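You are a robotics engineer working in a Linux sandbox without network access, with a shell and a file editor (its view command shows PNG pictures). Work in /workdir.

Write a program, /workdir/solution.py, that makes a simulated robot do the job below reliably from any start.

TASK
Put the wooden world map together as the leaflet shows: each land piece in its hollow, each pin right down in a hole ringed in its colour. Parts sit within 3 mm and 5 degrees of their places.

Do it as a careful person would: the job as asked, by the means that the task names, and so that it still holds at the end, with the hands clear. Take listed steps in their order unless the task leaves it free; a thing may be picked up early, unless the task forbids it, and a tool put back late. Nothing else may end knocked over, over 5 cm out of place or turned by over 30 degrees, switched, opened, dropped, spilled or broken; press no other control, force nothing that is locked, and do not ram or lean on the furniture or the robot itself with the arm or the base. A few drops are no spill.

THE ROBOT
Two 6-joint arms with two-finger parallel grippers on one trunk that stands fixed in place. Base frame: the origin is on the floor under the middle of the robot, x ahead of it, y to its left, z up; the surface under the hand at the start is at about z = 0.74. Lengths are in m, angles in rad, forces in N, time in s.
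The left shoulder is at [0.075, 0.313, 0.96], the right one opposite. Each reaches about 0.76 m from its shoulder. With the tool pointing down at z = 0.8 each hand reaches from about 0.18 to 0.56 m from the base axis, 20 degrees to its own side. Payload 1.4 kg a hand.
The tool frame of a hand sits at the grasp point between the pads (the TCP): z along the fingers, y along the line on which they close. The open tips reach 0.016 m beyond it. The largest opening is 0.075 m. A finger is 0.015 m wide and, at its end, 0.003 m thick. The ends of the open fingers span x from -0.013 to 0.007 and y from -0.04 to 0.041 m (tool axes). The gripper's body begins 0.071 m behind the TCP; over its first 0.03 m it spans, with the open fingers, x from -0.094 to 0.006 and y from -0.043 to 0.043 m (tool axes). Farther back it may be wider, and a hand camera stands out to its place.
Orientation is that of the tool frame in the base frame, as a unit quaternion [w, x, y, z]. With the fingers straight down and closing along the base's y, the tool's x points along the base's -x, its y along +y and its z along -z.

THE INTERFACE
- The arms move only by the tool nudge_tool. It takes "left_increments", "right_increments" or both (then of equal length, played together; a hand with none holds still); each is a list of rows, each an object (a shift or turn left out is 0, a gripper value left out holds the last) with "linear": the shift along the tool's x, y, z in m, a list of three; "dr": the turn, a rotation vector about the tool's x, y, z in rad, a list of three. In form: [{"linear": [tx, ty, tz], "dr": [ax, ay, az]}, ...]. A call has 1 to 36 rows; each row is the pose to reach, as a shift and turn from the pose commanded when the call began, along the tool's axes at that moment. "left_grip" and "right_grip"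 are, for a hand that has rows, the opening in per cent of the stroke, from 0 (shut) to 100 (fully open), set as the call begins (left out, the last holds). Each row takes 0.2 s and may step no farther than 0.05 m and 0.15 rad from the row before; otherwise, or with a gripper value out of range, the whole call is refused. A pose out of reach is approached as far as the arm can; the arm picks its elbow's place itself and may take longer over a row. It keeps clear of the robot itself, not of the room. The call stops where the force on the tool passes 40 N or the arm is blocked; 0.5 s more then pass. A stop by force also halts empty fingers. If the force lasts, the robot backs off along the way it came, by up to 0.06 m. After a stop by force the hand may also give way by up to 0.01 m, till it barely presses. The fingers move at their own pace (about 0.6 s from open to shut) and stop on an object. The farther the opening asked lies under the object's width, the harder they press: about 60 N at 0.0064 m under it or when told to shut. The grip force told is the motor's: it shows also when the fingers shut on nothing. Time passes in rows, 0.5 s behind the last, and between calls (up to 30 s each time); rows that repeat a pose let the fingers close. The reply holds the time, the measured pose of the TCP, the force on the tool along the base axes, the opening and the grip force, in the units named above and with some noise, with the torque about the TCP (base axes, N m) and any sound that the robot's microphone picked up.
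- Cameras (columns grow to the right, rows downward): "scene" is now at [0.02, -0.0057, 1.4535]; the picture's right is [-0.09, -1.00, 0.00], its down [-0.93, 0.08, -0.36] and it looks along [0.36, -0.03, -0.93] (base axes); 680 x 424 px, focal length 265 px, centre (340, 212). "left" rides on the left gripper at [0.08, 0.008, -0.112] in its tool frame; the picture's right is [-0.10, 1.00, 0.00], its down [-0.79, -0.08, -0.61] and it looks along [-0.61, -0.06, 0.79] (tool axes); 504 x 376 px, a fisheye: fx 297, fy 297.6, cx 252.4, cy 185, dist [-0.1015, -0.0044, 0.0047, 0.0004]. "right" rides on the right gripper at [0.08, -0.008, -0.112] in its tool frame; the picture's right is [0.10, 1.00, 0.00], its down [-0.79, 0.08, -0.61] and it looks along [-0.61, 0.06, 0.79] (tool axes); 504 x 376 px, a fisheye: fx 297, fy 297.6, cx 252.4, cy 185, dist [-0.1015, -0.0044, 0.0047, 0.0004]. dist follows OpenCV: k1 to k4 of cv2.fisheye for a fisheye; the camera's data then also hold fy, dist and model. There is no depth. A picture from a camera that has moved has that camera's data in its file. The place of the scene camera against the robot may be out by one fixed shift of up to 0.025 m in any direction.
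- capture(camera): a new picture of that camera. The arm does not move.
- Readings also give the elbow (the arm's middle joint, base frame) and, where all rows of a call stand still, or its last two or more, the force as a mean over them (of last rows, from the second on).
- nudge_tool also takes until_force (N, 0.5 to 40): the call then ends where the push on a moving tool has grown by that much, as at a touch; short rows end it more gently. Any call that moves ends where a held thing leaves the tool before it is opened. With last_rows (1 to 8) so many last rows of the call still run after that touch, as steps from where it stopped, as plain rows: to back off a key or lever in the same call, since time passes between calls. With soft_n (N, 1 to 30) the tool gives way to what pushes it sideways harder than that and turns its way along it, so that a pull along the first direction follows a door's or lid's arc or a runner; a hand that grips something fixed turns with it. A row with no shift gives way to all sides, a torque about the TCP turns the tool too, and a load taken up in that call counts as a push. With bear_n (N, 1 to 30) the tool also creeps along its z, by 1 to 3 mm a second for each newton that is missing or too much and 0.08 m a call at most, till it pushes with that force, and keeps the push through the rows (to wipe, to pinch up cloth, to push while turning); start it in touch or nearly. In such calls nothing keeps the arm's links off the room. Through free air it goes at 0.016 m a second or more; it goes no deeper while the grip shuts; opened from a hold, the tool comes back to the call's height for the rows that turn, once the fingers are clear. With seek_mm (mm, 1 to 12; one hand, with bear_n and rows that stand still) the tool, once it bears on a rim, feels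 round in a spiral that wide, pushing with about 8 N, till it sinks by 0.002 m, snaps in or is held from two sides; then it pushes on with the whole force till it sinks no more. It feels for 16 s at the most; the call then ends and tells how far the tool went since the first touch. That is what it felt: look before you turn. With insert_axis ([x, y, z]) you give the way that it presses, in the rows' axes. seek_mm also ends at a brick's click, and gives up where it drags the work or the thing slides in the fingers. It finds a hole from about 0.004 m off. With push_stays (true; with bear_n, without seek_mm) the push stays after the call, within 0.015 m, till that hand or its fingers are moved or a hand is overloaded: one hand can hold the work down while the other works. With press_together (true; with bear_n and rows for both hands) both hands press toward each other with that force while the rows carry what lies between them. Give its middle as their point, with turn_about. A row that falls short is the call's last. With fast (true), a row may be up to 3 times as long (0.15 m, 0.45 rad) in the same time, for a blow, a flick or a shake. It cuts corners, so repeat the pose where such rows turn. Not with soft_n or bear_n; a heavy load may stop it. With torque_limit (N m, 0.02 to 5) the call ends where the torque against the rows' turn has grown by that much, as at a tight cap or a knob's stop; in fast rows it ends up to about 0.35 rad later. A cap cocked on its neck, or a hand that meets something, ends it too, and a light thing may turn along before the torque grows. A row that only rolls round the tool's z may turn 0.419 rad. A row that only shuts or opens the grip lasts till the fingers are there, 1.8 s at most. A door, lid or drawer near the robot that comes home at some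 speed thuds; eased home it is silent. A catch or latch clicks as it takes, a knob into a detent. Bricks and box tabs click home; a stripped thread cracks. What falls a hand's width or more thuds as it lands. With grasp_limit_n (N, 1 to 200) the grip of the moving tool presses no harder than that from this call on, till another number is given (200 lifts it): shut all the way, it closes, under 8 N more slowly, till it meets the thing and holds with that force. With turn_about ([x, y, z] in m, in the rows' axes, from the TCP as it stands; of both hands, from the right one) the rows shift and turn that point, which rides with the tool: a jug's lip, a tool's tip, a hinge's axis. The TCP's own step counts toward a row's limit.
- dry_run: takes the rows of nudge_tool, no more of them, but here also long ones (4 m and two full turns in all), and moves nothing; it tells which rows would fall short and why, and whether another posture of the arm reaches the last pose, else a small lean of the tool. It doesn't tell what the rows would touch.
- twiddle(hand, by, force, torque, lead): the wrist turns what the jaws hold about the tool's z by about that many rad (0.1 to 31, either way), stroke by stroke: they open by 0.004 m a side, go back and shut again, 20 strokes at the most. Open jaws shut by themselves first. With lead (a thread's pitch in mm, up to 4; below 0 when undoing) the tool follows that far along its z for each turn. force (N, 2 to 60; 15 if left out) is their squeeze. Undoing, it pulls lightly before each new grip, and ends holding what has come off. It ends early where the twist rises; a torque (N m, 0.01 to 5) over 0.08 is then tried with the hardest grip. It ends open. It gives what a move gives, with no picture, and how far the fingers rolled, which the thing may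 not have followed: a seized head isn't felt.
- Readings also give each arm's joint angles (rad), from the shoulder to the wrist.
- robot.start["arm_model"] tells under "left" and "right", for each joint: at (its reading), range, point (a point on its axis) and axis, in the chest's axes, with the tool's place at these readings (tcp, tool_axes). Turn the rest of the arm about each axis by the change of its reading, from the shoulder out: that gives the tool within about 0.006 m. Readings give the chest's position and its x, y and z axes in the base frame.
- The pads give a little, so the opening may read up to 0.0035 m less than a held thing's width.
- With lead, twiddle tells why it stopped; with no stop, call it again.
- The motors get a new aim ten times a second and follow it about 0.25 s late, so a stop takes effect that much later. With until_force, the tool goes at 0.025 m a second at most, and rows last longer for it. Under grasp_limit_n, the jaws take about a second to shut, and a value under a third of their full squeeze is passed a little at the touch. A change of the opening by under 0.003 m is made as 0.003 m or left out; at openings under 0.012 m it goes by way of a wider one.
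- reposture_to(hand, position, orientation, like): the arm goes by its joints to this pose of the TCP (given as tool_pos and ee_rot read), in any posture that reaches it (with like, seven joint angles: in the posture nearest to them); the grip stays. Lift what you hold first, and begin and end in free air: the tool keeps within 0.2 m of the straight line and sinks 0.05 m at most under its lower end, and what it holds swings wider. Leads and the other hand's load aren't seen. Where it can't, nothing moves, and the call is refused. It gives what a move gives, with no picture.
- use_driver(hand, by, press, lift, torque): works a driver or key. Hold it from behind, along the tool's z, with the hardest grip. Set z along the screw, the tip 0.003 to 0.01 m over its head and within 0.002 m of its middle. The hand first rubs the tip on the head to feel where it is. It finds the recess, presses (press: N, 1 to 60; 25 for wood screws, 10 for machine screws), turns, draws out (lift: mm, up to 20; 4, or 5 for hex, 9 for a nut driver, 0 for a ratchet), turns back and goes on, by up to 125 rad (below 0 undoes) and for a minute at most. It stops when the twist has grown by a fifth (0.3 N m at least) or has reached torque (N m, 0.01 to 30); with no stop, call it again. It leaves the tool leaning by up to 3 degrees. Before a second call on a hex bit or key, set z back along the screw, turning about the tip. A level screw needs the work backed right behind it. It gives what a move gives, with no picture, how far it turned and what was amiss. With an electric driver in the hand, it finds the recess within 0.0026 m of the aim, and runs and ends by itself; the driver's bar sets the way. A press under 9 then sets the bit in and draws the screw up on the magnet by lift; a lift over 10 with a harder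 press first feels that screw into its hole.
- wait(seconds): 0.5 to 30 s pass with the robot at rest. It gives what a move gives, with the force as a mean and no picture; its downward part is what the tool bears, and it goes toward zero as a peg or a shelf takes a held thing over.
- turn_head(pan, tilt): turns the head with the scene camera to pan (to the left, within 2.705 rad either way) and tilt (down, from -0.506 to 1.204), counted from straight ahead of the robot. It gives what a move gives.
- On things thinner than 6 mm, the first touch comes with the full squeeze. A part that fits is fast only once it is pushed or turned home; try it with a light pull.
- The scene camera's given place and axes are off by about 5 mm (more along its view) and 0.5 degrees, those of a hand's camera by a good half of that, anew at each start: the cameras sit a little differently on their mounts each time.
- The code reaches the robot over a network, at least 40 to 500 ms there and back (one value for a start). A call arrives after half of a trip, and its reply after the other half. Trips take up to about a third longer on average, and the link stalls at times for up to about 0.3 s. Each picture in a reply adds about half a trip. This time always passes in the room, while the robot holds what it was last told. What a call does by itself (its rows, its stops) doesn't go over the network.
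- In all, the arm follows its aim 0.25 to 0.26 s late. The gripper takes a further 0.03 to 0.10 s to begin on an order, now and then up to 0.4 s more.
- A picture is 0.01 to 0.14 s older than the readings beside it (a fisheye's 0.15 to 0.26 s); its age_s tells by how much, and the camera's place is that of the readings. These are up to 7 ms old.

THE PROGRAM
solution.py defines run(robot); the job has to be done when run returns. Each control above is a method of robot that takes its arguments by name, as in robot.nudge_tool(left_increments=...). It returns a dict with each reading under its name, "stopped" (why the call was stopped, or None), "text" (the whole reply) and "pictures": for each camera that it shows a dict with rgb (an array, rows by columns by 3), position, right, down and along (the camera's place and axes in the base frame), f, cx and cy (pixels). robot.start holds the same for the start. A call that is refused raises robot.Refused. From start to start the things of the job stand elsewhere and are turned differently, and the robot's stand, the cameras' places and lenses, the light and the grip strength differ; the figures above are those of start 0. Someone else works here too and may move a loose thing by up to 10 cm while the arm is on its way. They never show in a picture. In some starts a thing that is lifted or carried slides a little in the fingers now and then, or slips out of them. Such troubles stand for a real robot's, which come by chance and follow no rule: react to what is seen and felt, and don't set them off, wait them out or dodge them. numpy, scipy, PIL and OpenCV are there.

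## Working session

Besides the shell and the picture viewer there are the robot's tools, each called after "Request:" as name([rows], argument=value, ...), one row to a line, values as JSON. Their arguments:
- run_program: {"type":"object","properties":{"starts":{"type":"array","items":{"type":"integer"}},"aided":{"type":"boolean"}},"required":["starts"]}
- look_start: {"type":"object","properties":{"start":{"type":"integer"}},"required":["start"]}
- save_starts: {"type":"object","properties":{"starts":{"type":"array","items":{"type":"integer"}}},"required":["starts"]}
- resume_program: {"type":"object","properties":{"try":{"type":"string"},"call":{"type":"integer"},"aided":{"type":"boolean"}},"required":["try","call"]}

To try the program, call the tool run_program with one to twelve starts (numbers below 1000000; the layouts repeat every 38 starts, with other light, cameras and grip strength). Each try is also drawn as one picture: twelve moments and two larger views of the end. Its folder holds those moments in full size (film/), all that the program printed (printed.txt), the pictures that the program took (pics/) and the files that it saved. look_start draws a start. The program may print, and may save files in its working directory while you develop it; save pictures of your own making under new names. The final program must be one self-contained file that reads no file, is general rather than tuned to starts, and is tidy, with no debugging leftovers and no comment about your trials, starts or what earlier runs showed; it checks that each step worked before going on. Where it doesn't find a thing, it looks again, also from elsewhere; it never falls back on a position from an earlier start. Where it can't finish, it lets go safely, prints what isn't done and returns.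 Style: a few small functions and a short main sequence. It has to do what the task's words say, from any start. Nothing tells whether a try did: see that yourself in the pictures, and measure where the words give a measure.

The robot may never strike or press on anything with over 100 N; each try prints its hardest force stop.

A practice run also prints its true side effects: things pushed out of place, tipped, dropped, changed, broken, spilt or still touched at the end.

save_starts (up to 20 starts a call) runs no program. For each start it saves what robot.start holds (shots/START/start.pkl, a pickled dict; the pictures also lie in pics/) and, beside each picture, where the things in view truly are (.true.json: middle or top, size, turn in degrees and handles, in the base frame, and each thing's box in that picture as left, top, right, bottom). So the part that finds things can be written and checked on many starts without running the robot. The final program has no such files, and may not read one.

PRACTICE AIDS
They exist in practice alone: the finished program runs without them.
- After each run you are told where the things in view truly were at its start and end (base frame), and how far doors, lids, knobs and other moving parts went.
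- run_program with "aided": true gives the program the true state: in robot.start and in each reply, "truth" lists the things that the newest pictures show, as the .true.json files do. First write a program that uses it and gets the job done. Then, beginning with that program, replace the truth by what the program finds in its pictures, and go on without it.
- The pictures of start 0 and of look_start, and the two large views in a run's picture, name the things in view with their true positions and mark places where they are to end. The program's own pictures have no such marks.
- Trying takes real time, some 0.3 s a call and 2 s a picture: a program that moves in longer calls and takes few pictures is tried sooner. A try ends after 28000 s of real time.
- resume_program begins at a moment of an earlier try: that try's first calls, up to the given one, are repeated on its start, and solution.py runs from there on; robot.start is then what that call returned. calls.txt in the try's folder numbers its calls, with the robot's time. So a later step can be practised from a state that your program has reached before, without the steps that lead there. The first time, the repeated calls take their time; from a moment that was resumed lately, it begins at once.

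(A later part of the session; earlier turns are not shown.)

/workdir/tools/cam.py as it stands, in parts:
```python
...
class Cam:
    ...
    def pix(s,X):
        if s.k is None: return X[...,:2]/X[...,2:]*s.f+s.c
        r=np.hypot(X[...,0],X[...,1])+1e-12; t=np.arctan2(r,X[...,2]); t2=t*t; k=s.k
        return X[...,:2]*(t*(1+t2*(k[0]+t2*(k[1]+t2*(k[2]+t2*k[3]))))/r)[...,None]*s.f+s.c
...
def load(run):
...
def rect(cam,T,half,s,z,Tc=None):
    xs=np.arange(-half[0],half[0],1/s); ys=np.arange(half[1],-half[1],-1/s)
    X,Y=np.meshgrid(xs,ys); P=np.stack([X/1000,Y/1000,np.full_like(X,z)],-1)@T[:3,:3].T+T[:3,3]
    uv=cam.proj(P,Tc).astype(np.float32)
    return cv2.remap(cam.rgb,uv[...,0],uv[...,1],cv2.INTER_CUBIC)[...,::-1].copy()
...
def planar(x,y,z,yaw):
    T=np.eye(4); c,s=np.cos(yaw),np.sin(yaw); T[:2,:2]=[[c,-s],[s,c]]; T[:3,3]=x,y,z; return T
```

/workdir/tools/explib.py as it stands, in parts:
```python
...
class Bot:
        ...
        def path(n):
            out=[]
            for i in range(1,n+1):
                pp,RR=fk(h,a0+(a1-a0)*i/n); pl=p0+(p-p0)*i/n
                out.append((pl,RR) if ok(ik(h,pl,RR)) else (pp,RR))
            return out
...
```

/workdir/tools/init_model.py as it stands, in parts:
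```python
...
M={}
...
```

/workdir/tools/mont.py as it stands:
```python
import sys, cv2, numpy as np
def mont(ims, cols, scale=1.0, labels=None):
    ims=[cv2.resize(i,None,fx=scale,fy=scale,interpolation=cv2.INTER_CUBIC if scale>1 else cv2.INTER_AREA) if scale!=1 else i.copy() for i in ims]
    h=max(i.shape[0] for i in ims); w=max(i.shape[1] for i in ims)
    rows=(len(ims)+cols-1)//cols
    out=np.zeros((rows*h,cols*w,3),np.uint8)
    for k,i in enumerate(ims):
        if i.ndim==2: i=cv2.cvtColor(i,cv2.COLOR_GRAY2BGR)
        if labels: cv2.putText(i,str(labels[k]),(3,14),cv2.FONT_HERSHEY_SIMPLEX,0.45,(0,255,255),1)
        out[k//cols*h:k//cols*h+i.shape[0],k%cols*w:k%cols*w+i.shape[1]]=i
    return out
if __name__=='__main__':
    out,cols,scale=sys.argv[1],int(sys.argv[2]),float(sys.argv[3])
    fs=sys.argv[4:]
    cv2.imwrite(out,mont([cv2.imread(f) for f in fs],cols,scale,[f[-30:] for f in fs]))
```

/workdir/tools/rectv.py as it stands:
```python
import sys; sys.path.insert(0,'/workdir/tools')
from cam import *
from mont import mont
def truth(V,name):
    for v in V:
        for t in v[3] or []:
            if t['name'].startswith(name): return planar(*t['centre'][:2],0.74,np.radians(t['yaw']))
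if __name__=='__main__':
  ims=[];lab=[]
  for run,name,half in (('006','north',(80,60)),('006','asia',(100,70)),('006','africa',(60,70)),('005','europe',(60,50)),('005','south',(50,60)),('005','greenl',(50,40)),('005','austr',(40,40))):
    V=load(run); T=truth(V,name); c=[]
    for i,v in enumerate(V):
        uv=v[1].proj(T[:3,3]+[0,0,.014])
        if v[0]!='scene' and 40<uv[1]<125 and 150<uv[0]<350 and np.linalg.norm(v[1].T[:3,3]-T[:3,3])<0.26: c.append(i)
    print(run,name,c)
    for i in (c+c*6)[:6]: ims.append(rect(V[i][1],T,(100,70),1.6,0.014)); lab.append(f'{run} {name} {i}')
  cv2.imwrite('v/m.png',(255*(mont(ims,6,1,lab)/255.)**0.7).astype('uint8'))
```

View /workdir/v/m.png

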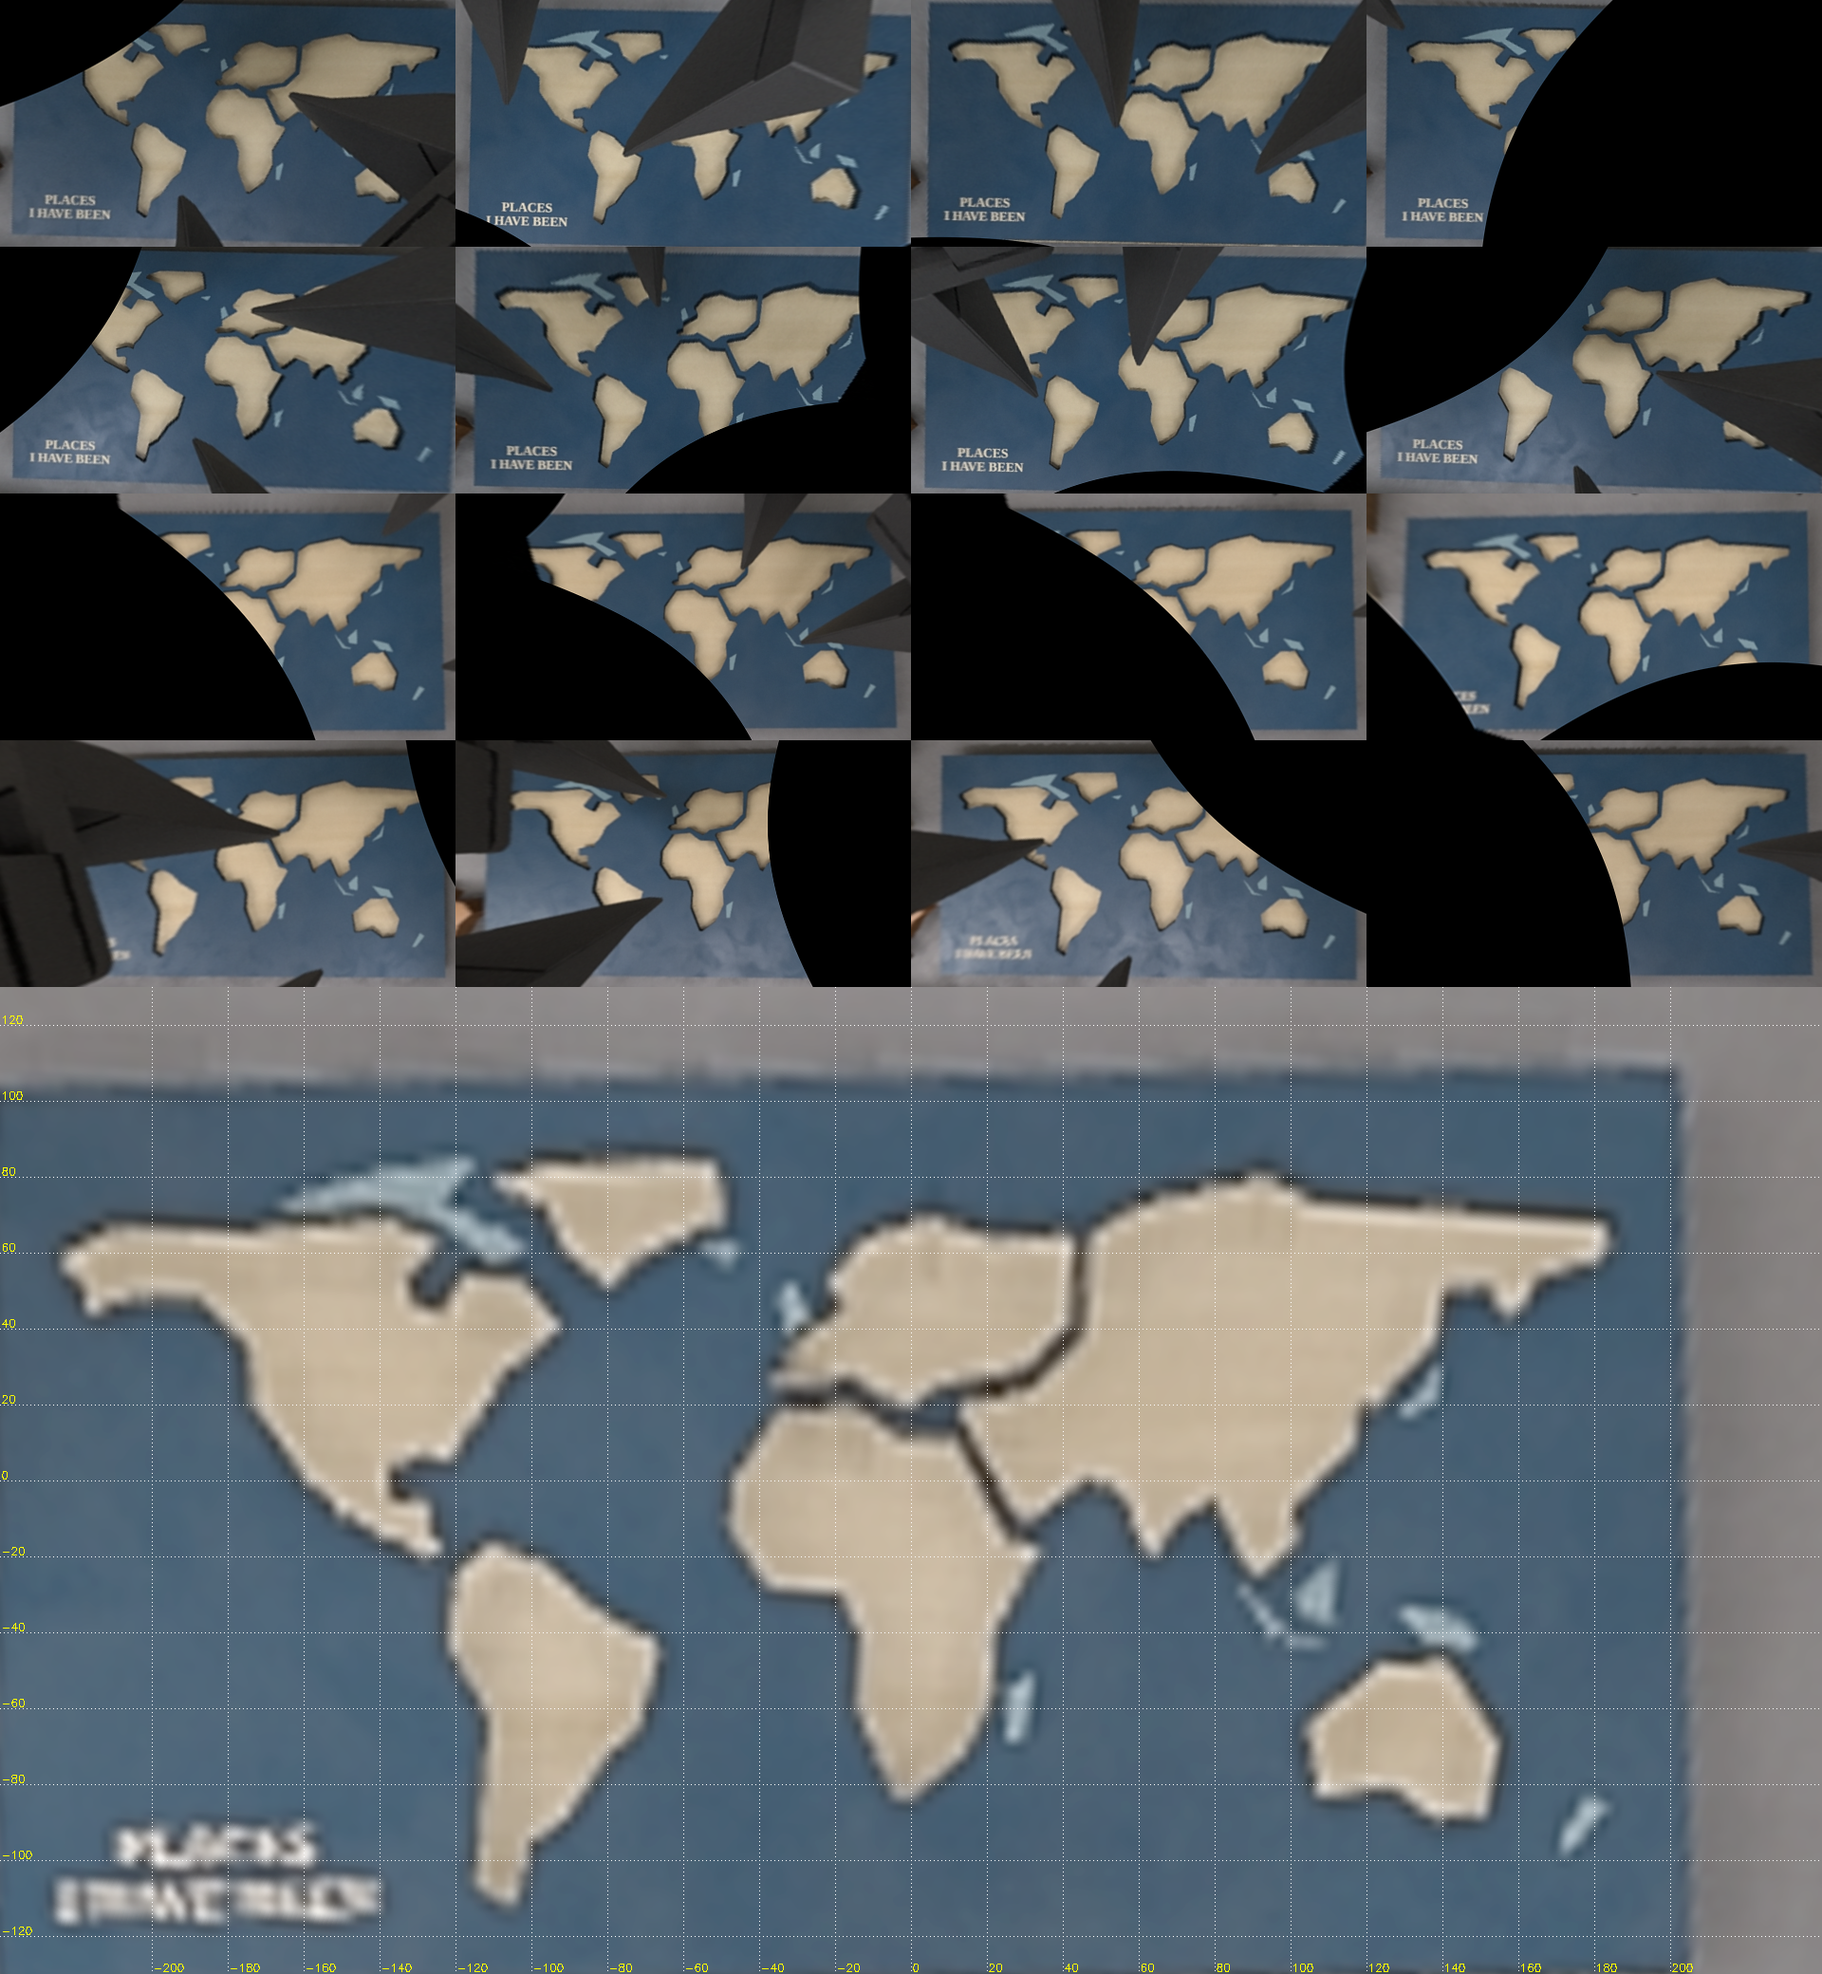

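```bash
cd /workdir; cat > tools/edge.py <<'E'
import numpy as np, cv2
from scipy.spatial.transform import Rotation as Rot
def inv(T):
    o=np.eye(4); o[:3,:3]=T[:3,:3].T; o[:3,3]=-T[:3,:3].T@T[:3,3]; return o
def exp6(x):
    T=np.eye(4); T[:3,:3]=Rot.from_rotvec(x[3:]).as_matrix(); T[:3,3]=x[:3]; return T
def log6(T): return np.r_[T[:3,3],Rot.from_matrix(T[:3,:3]).as_rotvec()]
def app(T,P): return P@T[:3,:3].T+T[:3,3]
def inside(poly,p):
    a,b=poly[None],np.roll(poly,-1,0)[None]; x,y=p[:,:1],p[:,1:2]
    cross=(a[...,1]>y)!=(b[...,1]>y)
    xs=a[...,0]+(y-a[...,1])*(b[...,0]-a[...,0])/(b[...,1]-a[...,1]+1e-12)
    return (cross&(xs>x)).sum(1)%2==1
def along(poly,step=0.002,margin=0.0012):
    I=[];S=[]
    for i,(a,b) in enumerate(zip(poly,np.roll(poly,-1,0))):
        L=np.linalg.norm(b-a); n=max(1,int((L-2*margin)/step)+1)
        s=0.5+(np.arange(n)-(n-1)/2)*step/L
        I+=[i]*n; S+=list(s)
    I=np.array(I);S=np.array(S); a=poly[I]; b=poly[(I+1)%len(poly)]
    d=(b-a)/np.linalg.norm(b-a,axis=1)[:,None]
    return a+(b-a)*S[:,None],np.c_[d[:,1],-d[:,0]],I,S
def offset(poly,c):
    d=np.roll(poly,-1,0)-poly; d/=np.linalg.norm(d,axis=1)[:,None]; n=np.c_[d[:,1],-d[:,0]]; m=np.roll(n,1,0)
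    return poly+c*(n+m)/(1+(n*m).sum(1))[:,None]
def feat(rgb):
    f=cv2.GaussianBlur(rgb.astype(np.float32),(0,0),0.7)
    return f
def search(F,uv,n,L,want):
    """offset along n of the strongest step in direction want (Nx3 or nan)"""
    s=np.arange(-L-1,L+1.01,0.5); t=np.c_[-n[:,1],n[:,0]]
    prof=0
    for k in (-1,0,1):
        g=(uv[:,None]+k*t[:,None]+s[None,:,None]*n[:,None]).astype(np.float32)
        prof=prof+cv2.remap(F,g[...,0],g[...,1],cv2.INTER_LINEAR,borderMode=cv2.BORDER_REPLICATE)/3
    g=(prof[:,2:]-prof[:,:-2]); s=s[1:-1]
    sc=np.einsum('nsc,nc->ns',g,want)/(prof.mean((1,2))[:,None]+10)
    peak=np.zeros_like(sc); peak[:,1:-1]=np.where((sc[:,1:-1]>=sc[:,2:])&(sc[:,1:-1]>=sc[:,:-2]),sc[:,1:-1],0)
    j=np.clip(np.argmax(peak*np.exp(-0.5*(s/L)**2),1),1,len(s)-2); i=np.arange(len(j))
    a,b,c=sc[i,j-1],sc[i,j],sc[i,j+1]
    return s[j]+0.5*np.clip(0.5*(a-c)/(a-2*b+c-1e-9),-.5,.5),peak[i,j]
def jac(cam,T,P,N):
    """P points, N outward normals & edge in object frame. T object->camera."""
    X=app(T,P); uv=cam.pix(X)
    J=np.stack([(cam.pix(X+1e-5*T[:3,i])-uv)/1e-5 for i in range(3)],-1)
    tan=np.c_[-N[:,1],N[:,0],0*N[:,0]]
    t=np.einsum('nij,nj->ni',J,tan); n=np.c_[t[:,1],-t[:,0]]; n/=np.linalg.norm(n,axis=1)[:,None]
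    n*=np.sign(np.einsum('nij,nj,ni->n',J[:,:,:2],N,n))[:,None]
    G=np.einsum('ni,nij->nj',n,J)
    return uv,n,G
def open_mask(h):
    m=np.zeros((376,504),np.uint8)
    for poly in ([(178,125),(190,130),(190,295),(40,330),(60,250),(110,190)],[(312,130),(335,130),(440,250),(440,330),(305,300)],[(60,255),(440,255),(440,376),(60,376)]):
        cv2.fillPoly(m,[np.array(poly)],1)
    m=cv2.dilate(m,np.ones((15,15),np.uint8))
    y,x=np.mgrid[:376,:504]; m[np.hypot(x-252,y-185)>262]=1; m[:4]=1;m[-4:]=1;m[:,:4]=1;m[:,-4:]=1
    return m
def free(m,uv):
    u=np.round(uv).astype(int); k=(u[:,0]>=0)&(u[:,0]<m.shape[1])&(u[:,1]>=0)&(u[:,1]<m.shape[0])
    k[k]=m[u[k,1],u[k,0]]==0
    return k
E
cat > tools/ba_board.py <<'E'
import sys; sys.path.insert(0,'/workdir/tools')
from rectv import *
from edge import *
from init_model import M
import pickle, scipy.sparse as sp
np.set_printoptions(precision=4,suppress=True,linewidth=200)
AT={'north':(-137,38),'greenl':(-59,81),'south':(-73,-51),'africa':(14,-19),'europe':(24,58),'asia':(119,40),'austr':(150,-55)}
H={n:offset(M[n]['poly'],0.001)+np.array(AT[n])/1000 for n in AT}
H['rim']=np.array([[-.225,-.12],[.225,-.12],[.225,.12],[-.225,.12]])
TOP=0.019
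def samples(H,depth,T):
    eye=inv(T)[:3,3]; out=[]; base=0
    for n,poly in H.items():
        p,N,I,S=along(poly,0.002 if n!='rim' else 0.004)
        facing=((eye[:2]-p)*N).sum(1)
        if n=='rim':
            z=np.full(len(p),TOP); k=(facing<-0.01)|(facing>0.04); kind=np.full(len(p),2)
        else:
            z=np.where(facing<0,TOP-depth,TOP); kind=(facing<0)*1
            f=(depth/(eye[2]-TOP+depth)); q=p+(eye[:2]-p)*np.where(facing<0,f,-f)[:,None]
            k=inside(poly,q-N*0.001)&inside(poly,(p+q)/2-N*0.0005)&inside(poly,q-N*0.003)
            # far rims
            wide=(facing<0)&(-facing*f/np.linalg.norm(eye-np.c_[p,z],axis=1)**2*eye[2]*297>3.5)
            out.append((np.c_[p,z*0+TOP][wide],N[wide],base+I[wide],base+((I+1)%len(poly))[wide],S[wide],kind[wide]*0+3))
        out.append((np.c_[p,z][k],N[k],base+I[k],base+((I+1)%len(poly))[k],S[k],kind[k])); base+=len(poly)
    return [np.concatenate(x) for x in zip(*out)]
WANT=np.array([[-.7,-.4,0.1],[-.7,-.4,0.1],[1,0,-.6],[.2,.5,.9]])
def measure(v,T,H,depth,L):
    P,N,I0,I1,S,kind=samples(H,depth,T)
    uv,n,G=jac(v['cam'],T,P,N); k=free(v['mask'],uv)&(np.linalg.norm(app(T,P),axis=1)<(0.36 if v['h']!='scene' else 2))
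    if L>3: k&=kind!=3
    P,N,I0,I1,S,kind,uv,n,G=[x[k] for x in (P,N,I0,I1,S,kind,uv,n,G)]
    d,st=search(v['F'],uv,n,L,WANT[kind])
    return dict(P=P,N=N,I0=I0,I1=I1,S=S,kind=kind,uv=uv,n=n,G=G,d=d,st=st,A=np.c_[G,np.cross(P,G)])
def weights(m,c): return (m['st']>0.03)*np.clip(1-(m['d']/c)**2,0,1)**2
def fit(v,T,H,depth,Ls=(16,12,8,6,4,3,2,2)):
    for L in Ls:
        m=measure(v,T,H,depth,L); w=weights(m,L+1.); x=np.zeros(6)
        for it in range(4):
            A=m['A']; x=np.linalg.solve(A.T@(A*w[:,None])+np.diag([1e4]*3+[3e2]*3),A.T@(w*m['d'])); r=m['d']-A@x
            w=(m['st']>0.03)/(1+(r/(L/6+.3))**2)
        T=T@exp6(x)
    return T,m
def coarse(v,T,H):
    im=rect(v['cam'],np.eye(4),(270,170),0.5,TOP,inv(T)).astype(np.float32)
    f=(im[...,2]-im[...,0])/(im.sum(2)+20); 
    X,Y=np.meshgrid(np.arange(-270,270,2)/1000,np.arange(170,-170,-2)/1000)
    ok=free(v['mask'],v['cam'].pix(app(T,np.stack([X,Y,X*0+TOP],-1).reshape(-1,3)))).reshape(X.shape)
    f=np.where(ok,f-np.median(f[ok&(abs(X)<.2)&(abs(Y)<.1)])-0.1,0).astype(np.float32)
    t=np.zeros((120,226),np.float32)-1
    for n in AT: cv2.fillPoly(t,[np.round(H[n]*[500,-500]+[113,60]).astype(np.int32)],1)
    r=cv2.matchTemplate(f,t,cv2.TM_CCORR); j,i=np.unravel_index(r.argmax(),r.shape)
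    return T@planar((i+113)*0.002-0.27,0.17-(j+60)*0.002,0,0)
def views(run,H,depth):
    out=[]; V=load(run); B=truth(V,'map board')
    for i,(h,cam,rd,_,cmd) in enumerate(V):
        if h=='scene' or i<3: continue
        T=inv(cam.T)@B; v=dict(run=run,i=i,h=h,cam=cam,F=feat(cam.rgb),mask=open_mask(h),rd=rd,B=B,cmd=cmd)
        P,*_=samples({n:H[n] for n in AT},depth,T); X=app(T,P)
        if (free(v['mask'],cam.pix(X))&(np.linalg.norm(X,axis=1)<0.33)).sum()<180: continue
        v['T'],m=fit(v,coarse(v,T,H),H,depth)
        v['q']=((abs(m['d'])<1.2)&(m['st']>0.03)).mean()
        print(run,i,h,len(m['d']),round(v['q'],2),log6(inv(T)@v['T']))
        if v['q']>0.6: out.append(v)
    return out
if __name__=='__main__':
    depth=0.006
    Vs=views('006',H,depth)+views('005',H,depth)
    for it in range(12):
        nv=sum(len(p) for p in H.values()); n=6*len(Vs)+2*nv+1+4
        HH=np.zeros((n,n)); g=np.zeros(n); R=[]
        for j,v in enumerate(Vs):
            m=measure(v,v['T'],H,depth,3 if it<5 else 2); w=weights(m,3. if it<5 else 1.8); A=np.zeros((len(w),n)); r=np.arange(len(w)); o=6*len(Vs)
            A[:,6*j:6*j+6]=m['A']
            for c in (0,1):
                A[r,o+2*m['I0']+c]+=m['G'][:,c]*(1-m['S']); A[r,o+2*m['I1']+c]+=m['G'][:,c]*m['S']
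            A[:,-5]=-m['G'][:,2]*(m['kind']==1)
            A[r,n-4+m['kind']]=1
            A=sp.csr_matrix(A); HH+=(A.T@A.multiply(w[:,None])).toarray(); g+=A.T@(w*m['d']); R.append(np.c_[m['d'],m['kind'],m['st']])
        reg=np.r_[np.ones(o),np.full(2*nv-8,3e6),np.full(8,1e14),1e3,np.full(4,1)]
        x=np.linalg.solve(HH+np.diag(reg),g)
        for j,v in enumerate(Vs): v['T']=v['T']@exp6(x[6*j:6*j+6])
        dv=x[o:-5].reshape(-1,2); b=0
        for k in H: H[k]=H[k]+dv[b:b+len(H[k])]; b+=len(H[k])
        depth+=x[-5]; R=np.concatenate(R)
        print(it,depth,x[-4:],[(round(np.median(R[R[:,1]==k,0]),2),round(np.median(abs(R[R[:,1]==k,0])),2),round(np.median(R[R[:,1]==k,2]),2)) for k in range(4)],abs(dv).max())
    pickle.dump((H,depth,[{k:v[k] for k in ('run','i','h','T','rd','B','cam','cmd')} for v in Vs]),open('/workdir/tools/board.pkl','wb'))
    for k in AT: print(k,(H[k].max(0)-H[k].min(0)-M[k]['size'])*1000,(H[k].max(0)+H[k].min(0))*500)
    acc=0;cnt=0; s=4
    X,Y=np.meshgrid(np.arange(-230,230,1/s)/1000,np.arange(125,-125,-1/s)/1000); P=np.stack([X,Y,X*0+TOP],-1)
    for v in Vs:
        Xc=app(v['T'],P); uv=v['cam'].pix(Xc).astype(np.float32); w=free(v['mask'],uv.reshape(-1,2)).reshape(X.shape)*(Xc[...,2]>0)*(inv(v['T'])[2,3]/np.linalg.norm(Xc,axis=-1))**16/np.linalg.norm(Xc,axis=-1)**4
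        acc=acc+cv2.remap(v['cam'].rgb,uv[...,0],uv[...,1],cv2.INTER_CUBIC)*w[...,None]; cnt=cnt+w[...,None]
    im=(255*(acc/(cnt+1e-9)/255)**0.7).astype(np.uint8)[...,::-1].copy()
    cv2.imwrite('/workdir/v/board_mosaic.png',im)
    for p in H.values(): cv2.polylines(im,[np.round((p*[1000,-1000]+[230,125])*s*16).astype(np.int32)],True,(0,0,255),1,cv2.LINE_AA,4)
    cv2.imwrite('/workdir/v/m.png',im)
E
time python3 tools/ba_board.py
```

```text
006 9 left 726 0.74 [ 0.0037  0.0023  0.0109  0.0041 -0.0199 -0.0288]
006 10 left 407 0.7 [-0.0012 -0.0076  0.009  -0.0044  0.0156 -0.0265]
006 11 left 604 0.82 [ 0.0061 -0.0049  0.0094  0.0224 -0.0198 -0.0325]
006 12 left 352 0.85 [ 0.0081  0.0012  0.0088 -0.0148 -0.0214 -0.0027]
006 13 left 640 0.71 [-0.0009  0.0036  0.0072  0.0041 -0.0098 -0.0363]
006 14 left 950 0.72 [ 0.0099 -0.0042  0.0048  0.0206 -0.0003 -0.0215]
006 15 left 653 0.66 [ 0.0043 -0.0061  0.0083  0.0275 -0.0067 -0.0228]
006 16 left 710 0.74 [ 0.0023  0.0047  0.0093  0.0206 -0.0139 -0.0245]
006 17 left 707 0.59 [ 0.0065 -0.0021  0.007   0.0072 -0.013  -0.0172]
006 18 left 599 0.7 [-0.0046 -0.004   0.0055  0.0151  0.0089 -0.0161]
006 19 left 719 0.6 [ 0.0108 -0.0043  0.006  -0.0104  0.0006 -0.0254]
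006 20 left 829 0.73 [ 0.0003 -0.0043  0.0057  0.008  -0.0124 -0.0303]
006 21 left 961 0.72 [ 0.0077 -0.0054  0.0061  0.016  -0.0072 -0.0252]
006 22 left 720 0.67 [ 0.0054 -0.0029  0.0083 -0.0007 -0.0158 -0.0251]
006 23 left 502 0.71 [-0.002   0.003   0.0038  0.0014 -0.0026 -0.0178]
006 24 left 741 0.64 [ 0.01   -0.004   0.0075  0.0081  0.0002 -0.0236]
006 25 left 366 0.73 [ 0.0008 -0.0018  0.0056 -0.0103  0.0122 -0.0137]
006 26 left 740 0.68 [ 0.0044 -0.0032  0.0063  0.0132 -0.014  -0.0298]
006 27 left 753 0.78 [ 0.0032 -0.0064  0.0051  0.0212 -0.0109 -0.0363]
006 28 left 659 0.76 [ 0.0042  0.0034  0.0093  0.0227 -0.0187 -0.0218]
006 29 left 423 0.84 [-0.0037  0.0003  0.0038  0.0038 -0.0073 -0.024 ]
006 30 left 668 0.78 [ 0.0008 -0.0039  0.0083  0.0087 -0.02   -0.0376]
006 38 right 735 0.72 [-0.0016 -0.0038 -0.0077 -0.0158 -0.0262  0.0048]
006 39 right 523 0.91 [ 0.0004 -0.0052 -0.0073 -0.0143 -0.0165  0.0009]
006 40 right 646 0.77 [ 0.0021 -0.0015 -0.0074 -0.0135 -0.0157  0.0003]
006 41 right 604 0.78 [-0.0023 -0.0014 -0.0056 -0.0281 -0.0175 -0.0038]
006 42 right 411 0.83 [ 0.0054 -0.0018 -0.0088 -0.0412  0.0035 -0.0014]
006 43 right 713 0.72 [ 0.0042  0.002  -0.0074 -0.0233 -0.0067 -0.    ]
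006 44 right 432 0.95 [ 0.0034  0.0011 -0.01   -0.019  -0.0015  0.0016]
006 45 right 797 0.7 [ 0.0031  0.0011 -0.0057 -0.0394 -0.0006  0.0069]
006 46 right 902 0.67 [-0.0013  0.002  -0.0057 -0.0417 -0.0209  0.0019]
006 48 right 542 0.82 [ 0.0065 -0.0014 -0.0064 -0.0311 -0.0221  0.0076]
006 49 right 876 0.72 [ 0.0018 -0.0038 -0.0066 -0.0059 -0.0232  0.0015]
006 50 right 576 0.75 [ 0.0072 -0.0009 -0.0094 -0.0354 -0.0048  0.0014]
006 51 right 703 0.64 [ 0.0034  0.0005 -0.0074 -0.0326  0.0019  0.0036]
006 52 right 616 0.73 [ 0.007  -0.0012 -0.0062 -0.0296  0.0051  0.006 ]
006 53 right 745 0.88 [ 0.0026  0.0016 -0.0087 -0.0256 -0.0191 -0.0059]
006 54 right 469 0.86 [ 0.0038 -0.003  -0.0083 -0.0281 -0.0113  0.0056]
006 55 right 583 0.75 [-0.0023 -0.0012 -0.0054 -0.0243 -0.0224  0.0046]
006 56 right 749 0.68 [ 0.0038 -0.0022 -0.0045  0.0083 -0.0315  0.001 ]
006 57 right 622 0.79 [ 0.0073  0.0003 -0.0068 -0.0273 -0.0072  0.0001]
005 18 left 320 0.93 [-0.0034 -0.0254 -0.02    0.0349 -0.0165 -0.087 ]
005 22 left 288 0.82 [ 0.0121 -0.0068 -0.0104  0.0425  0.003  -0.0655]
005 23 left 594 0.79 [ 0.0029 -0.0066 -0.0143  0.0423 -0.0188 -0.0848]
005 24 left 317 0.73 [-0.0021 -0.0037 -0.0233 -0.0003  0.0443 -0.0543]
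005 25 left 405 0.73 [ 0.0226 -0.0076 -0.0033  0.0224 -0.0039 -0.071 ]
005 26 left 409 0.72 [ 0.0146 -0.0033 -0.0019  0.0043 -0.0648 -0.0695]
005 27 left 652 0.72 [ 0.0072 -0.0048 -0.0105  0.0544 -0.0117 -0.0735]
005 28 left 599 0.7 [ 0.0144 -0.0013 -0.0046  0.0412 -0.0305 -0.0822]
005 29 left 601 0.68 [ 0.0232 -0.0024 -0.0005  0.0273 -0.0198 -0.0856]
005 30 left 805 0.65 [ 0.0124  0.0026 -0.0086  0.0457 -0.0388 -0.0752]
005 60 right 782 0.67 [-0.0152 -0.0014  0.0015  0.0071  0.0346 -0.0319]
005 61 right 712 0.63 [-0.0123 -0.0064 -0.0011  0.0029  0.0321 -0.0288]
005 62 right 613 0.64 [-0.0106 -0.0032  0.0006  0.0143  0.0259 -0.0305]
005 63 right 835 0.67 [-0.0135 -0.0031  0.0037  0.0072  0.0319 -0.0428]
005 64 right 645 0.78 [-0.0099 -0.0079  0.003  -0.0157  0.038  -0.0345]
005 65 right 681 0.73 [-0.01   -0.0049  0.0022 -0.0129  0.0496 -0.0338]
005 66 right 458 0.7 [-0.0071  0.0093  0.0006  0.0141  0.0129 -0.0407]
005 67 right 740 0.79 [-0.0077  0.0016  0.0014  0.0217  0.0244 -0.0345]
005 68 right 475 0.81 [-0.0046  0.0038  0.0043  0.0252  0.0302 -0.0373]
005 69 right 649 0.68 [-0.0052  0.0062  0.0058  0.0187  0.025  -0.0379]
005 70 right 476 0.7 [-0.0057 -0.0008  0.0046  0.0392  0.0266 -0.0319]
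005 71 right 449 0.84 [-0.0043  0.0021  0.0073  0.0008  0.0394 -0.0334]
0 0.003931619341055758 [-0.309  -0.4196 -0.0955  0.3457] [(np.float64(-0.41), np.float64(0.79), np.float64(0.26)), (np.float64(-0.05), np.float64(0.68), np.float64(0.3)), (np.float64(-0.18), np.float64(0.33), np.float64(0.11)), (np.float64(-0.24), np.float64(0.67), np.float64(0.33))] 0.002840105346217064
1 0.0038221234636662124 [-0.2143 -0.2944  0.1041  0.1495] [(np.float64(-0.35), np.float64(0.42), np.float64(0.27)), (np.float64(-0.41), np.float64(0.44), np.float64(0.31)), (np.float64(-0.11), np.float64(0.21), np.float64(0.11)), (np.float64(0.02), np.float64(0.2), np.float64(0.39))] 0.0025816456138844763
2 0.003883041582460639 [-0.1736 -0.2363  0.2146  0.2265] [(np.float64(-0.22), np.float64(0.27), np.float64(0.27)), (np.float64(-0.29), np.float64(0.31), np.float64(0.31)), (np.float64(0.07), np.float64(0.15), np.float64(0.11)), (np.float64(0.21), np.float64(0.25), np.float64(0.39))] 0.0019041109465088755
3 0.0038953646448053867 [-0.1645 -0.2317  0.2589  0.1893] [(np.float64(-0.17), np.float64(0.22), np.float64(0.27)), (np.float64(-0.23), np.float64(0.24), np.float64(0.31)), (np.float64(0.19), np.float64(0.21), np.float64(0.11)), (np.float64(0.2), np.float64(0.21), np.float64(0.39))] 0.0005263516985295585
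4 0.0039031453405811547 [-0.1592 -0.2277  0.2753  0.1798] [(np.float64(-0.16), np.float64(0.21), np.float64(0.27)), (np.float64(-0.22), np.float64(0.23), np.float64(0.31)), (np.float64(0.24), np.float64(0.25), np.float64(0.11)), (np.float64(0.2), np.float64(0.2), np.float64(0.38))] 0.00042464824925822963
5 0.0040959974195930665 [-0.0932 -0.1372  0.2339  0.116 ] [(np.float64(-0.16), np.float64(0.2), np.float64(0.27)), (np.float64(-0.21), np.float64(0.23), np.float64(0.32)), (np.float64(0.25), np.float64(0.27), np.float64(0.11)), (np.float64(0.18), np.float64(0.18), np.float64(0.42))] 0.0006102372679128294
6 0.004132240200376414 [-0.0849 -0.1244  0.2336  0.1457] [(np.float64(-0.1), np.float64(0.15), np.float64(0.27)), (np.float64(-0.13), np.float64(0.16), np.float64(0.32)), (np.float64(0.23), np.float64(0.24), np.float64(0.11)), (np.float64(0.14), np.float64(0.16), np.float64(0.4))] 0.00046757074422467825
7 0.00414053899306941 [-0.0844 -0.1241  0.2281  0.1416] [(np.float64(-0.09), np.float64(0.14), np.float64(0.27)), (np.float64(-0.12), np.float64(0.15), np.float64(0.32)), (np.float64(0.22), np.float64(0.24), np.float64(0.11)), (np.float64(0.14), np.float64(0.15), np.float64(0.38))] 0.00033478048414202515
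8 0.004146331404370998 [-0.0829 -0.1231  0.2271  0.138 ] [(np.float64(-0.09), np.float64(0.14), np.float64(0.27)), (np.float64(-0.12), np.float64(0.14), np.float64(0.32)), (np.float64(0.22), np.float64(0.23), np.float64(0.11)), (np.float64(0.14), np.float64(0.15), np.float64(0.38))] 0.0003576533722682022
9 0.004150428573764519 [-0.0828 -0.1227  0.2242  0.1306] [(np.float64(-0.09), np.float64(0.14), np.float64(0.27)), (np.float64(-0.12), np.float64(0.14), np.float64(0.32)), (np.float64(0.22), np.float64(0.23), np.float64(0.11)), (np.float64(0.13), np.float64(0.14), np.float64(0.38))] 0.0003347835954784638
10 0.004149674797053711 [-0.0838 -0.1233  0.2249  0.1278] [(np.float64(-0.09), np.float64(0.14), np.float64(0.27)), (np.float64(-0.12), np.float64(0.14), np.float64(0.32)), (np.float64(0.22), np.float64(0.23), np.float64(0.11)), (np.float64(0.13), np.float64(0.14), np.float64(0.37))] 0.00029350975168686196
11 0.004150788939201603 [-0.0847 -0.1248  0.2253  0.1281] [(np.float64(-0.09), np.float64(0.14), np.float64(0.27)), (np.float64(-0.12), np.float64(0.14), np.float64(0.32)), (np.float64(0.22), np.float64(0.23), np.float64(0.11)), (np.float64(0.12), np.float64(0.14), np.float64(0.37))] 0.00027724468385465075
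north [3.7227 5.1566] [-139.2005   37.9561]
greenl [5.3548 1.6982] [-61.913  82.858]
south [1.8867 2.3948] [-75.304  -50.6554]
africa [1.8513 2.7607] [ 13.223  -19.0756]
europe [-0.1841  1.8459] [23.0614 58.2081]
asia [2.8192 3.3763] [118.984   40.0581]
austr [1.3127 1.1583] [150.4544 -56.1726]
real	0m47.824s
user	0m44.922s
sys	0m4.242s
```

View /workdir/v/m.png

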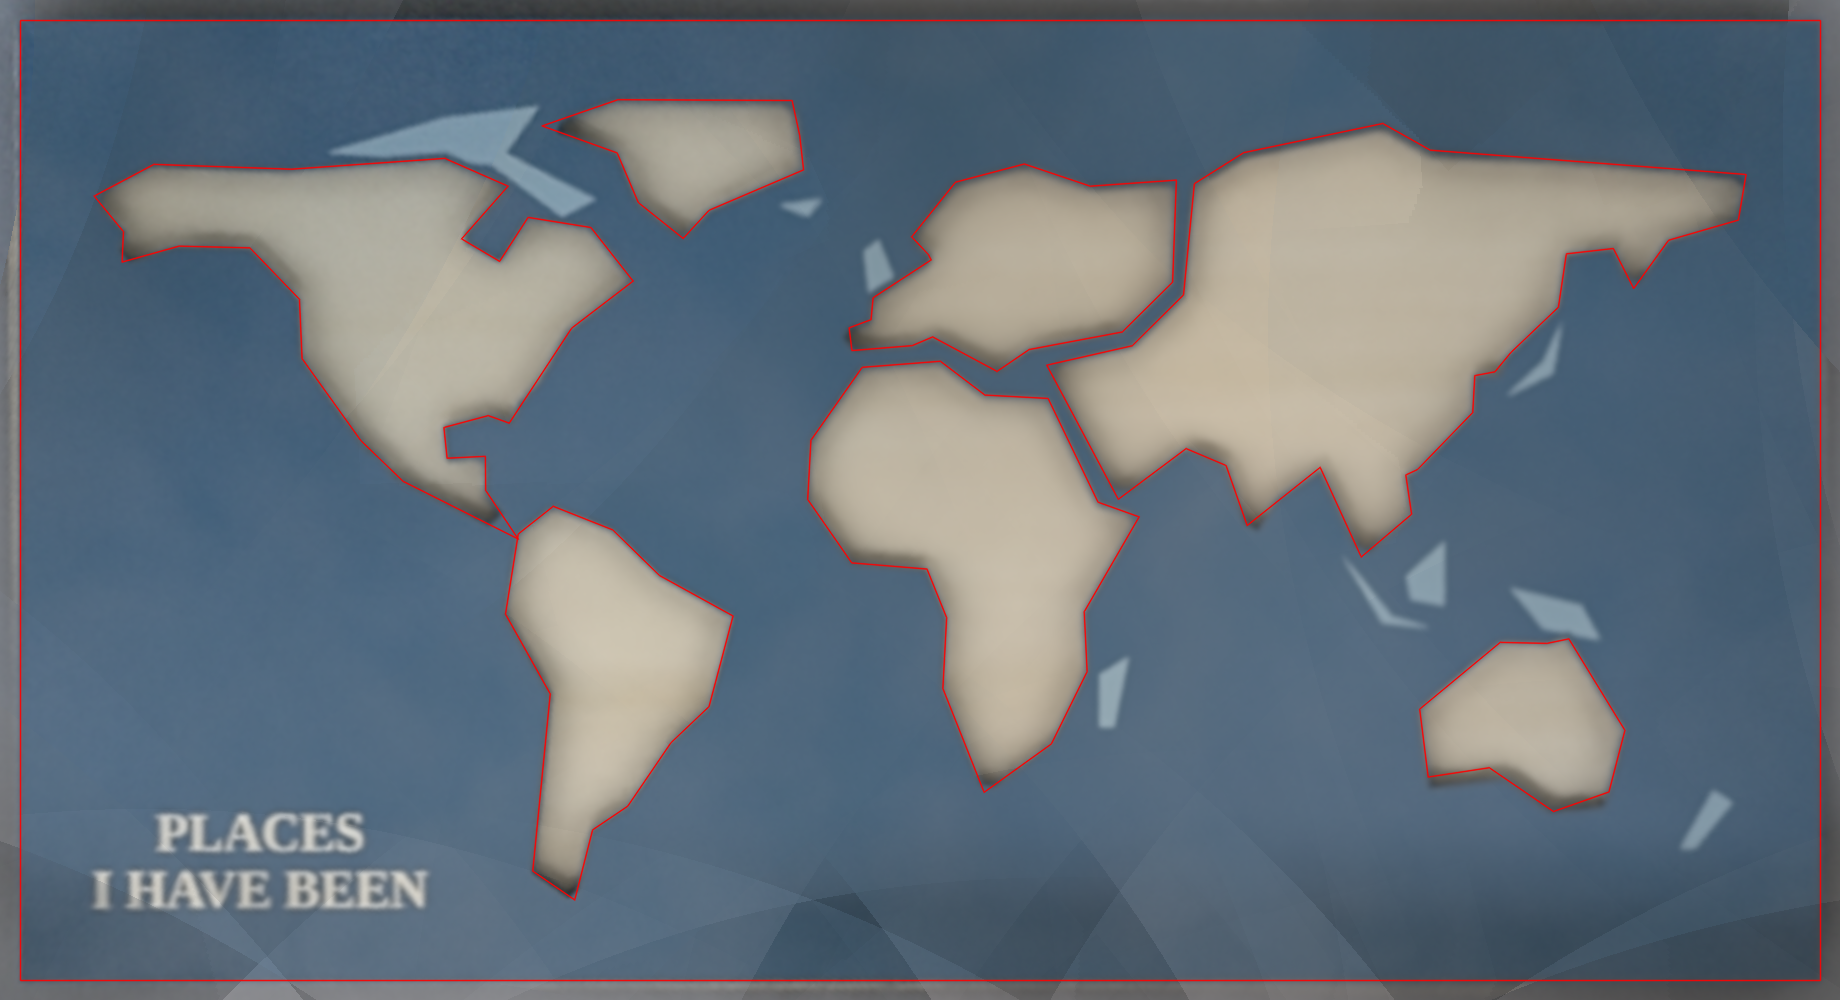

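```bash
cd /workdir; python3 - <<'E'
import sys; sys.path.insert(0,'/workdir/tools')
from rectv import *
from edge import *
import pickle
H,depth,Vs=pickle.load(open('tools/board.pkl','rb'))
ims=[]
def crop(rgb,uv,r=40,s=5):
    u,v=int(uv[0]),int(uv[1]); p=np.pad(rgb,((r,r),(r,r),(0,0)))[v:v+2*r,u:u+2*r][::-1,::-1]
    a=cv2.resize((255*(p/255.)**0.7).astype('uint8')[...,::-1],None,fx=s,fy=s,interpolation=cv2.INTER_NEAREST)
    f=p.astype(float); b=cv2.resize(np.clip(128+3*(f[...,0]-f[...,2]),0,255).astype('uint8'),None,fx=s,fy=s,interpolation=cv2.INTER_NEAREST)
    return np.vstack([a,cv2.cvtColor(b,cv2.COLOR_GRAY2BGR)])
c=[]
for v in Vs:
    X=app(v['T'],np.array([0.15,-0.056,0.019])); uv=v['cam'].pix(X)
    if free(open_mask('r'),uv[None])[0] and 35<uv[1]: c.append((np.linalg.norm(X),v,uv))
c.sort(key=lambda x:x[0])
for d,v,uv in c[:5]: ims.append(crop(v['cam'].rgb,uv))
V5=load('005')
for i,uv in ((31,(504-300,376-268)),(33,(504-175,376-320)),(17,(504-140,376-238)),(35,(504-270,376-280)),(52,(504-300,376-270))): ims.append(crop(V5[i][1].rgb,uv))
cv2.imwrite('v/m.png',mont(ims,5))
E
```

```text
(no output)
```

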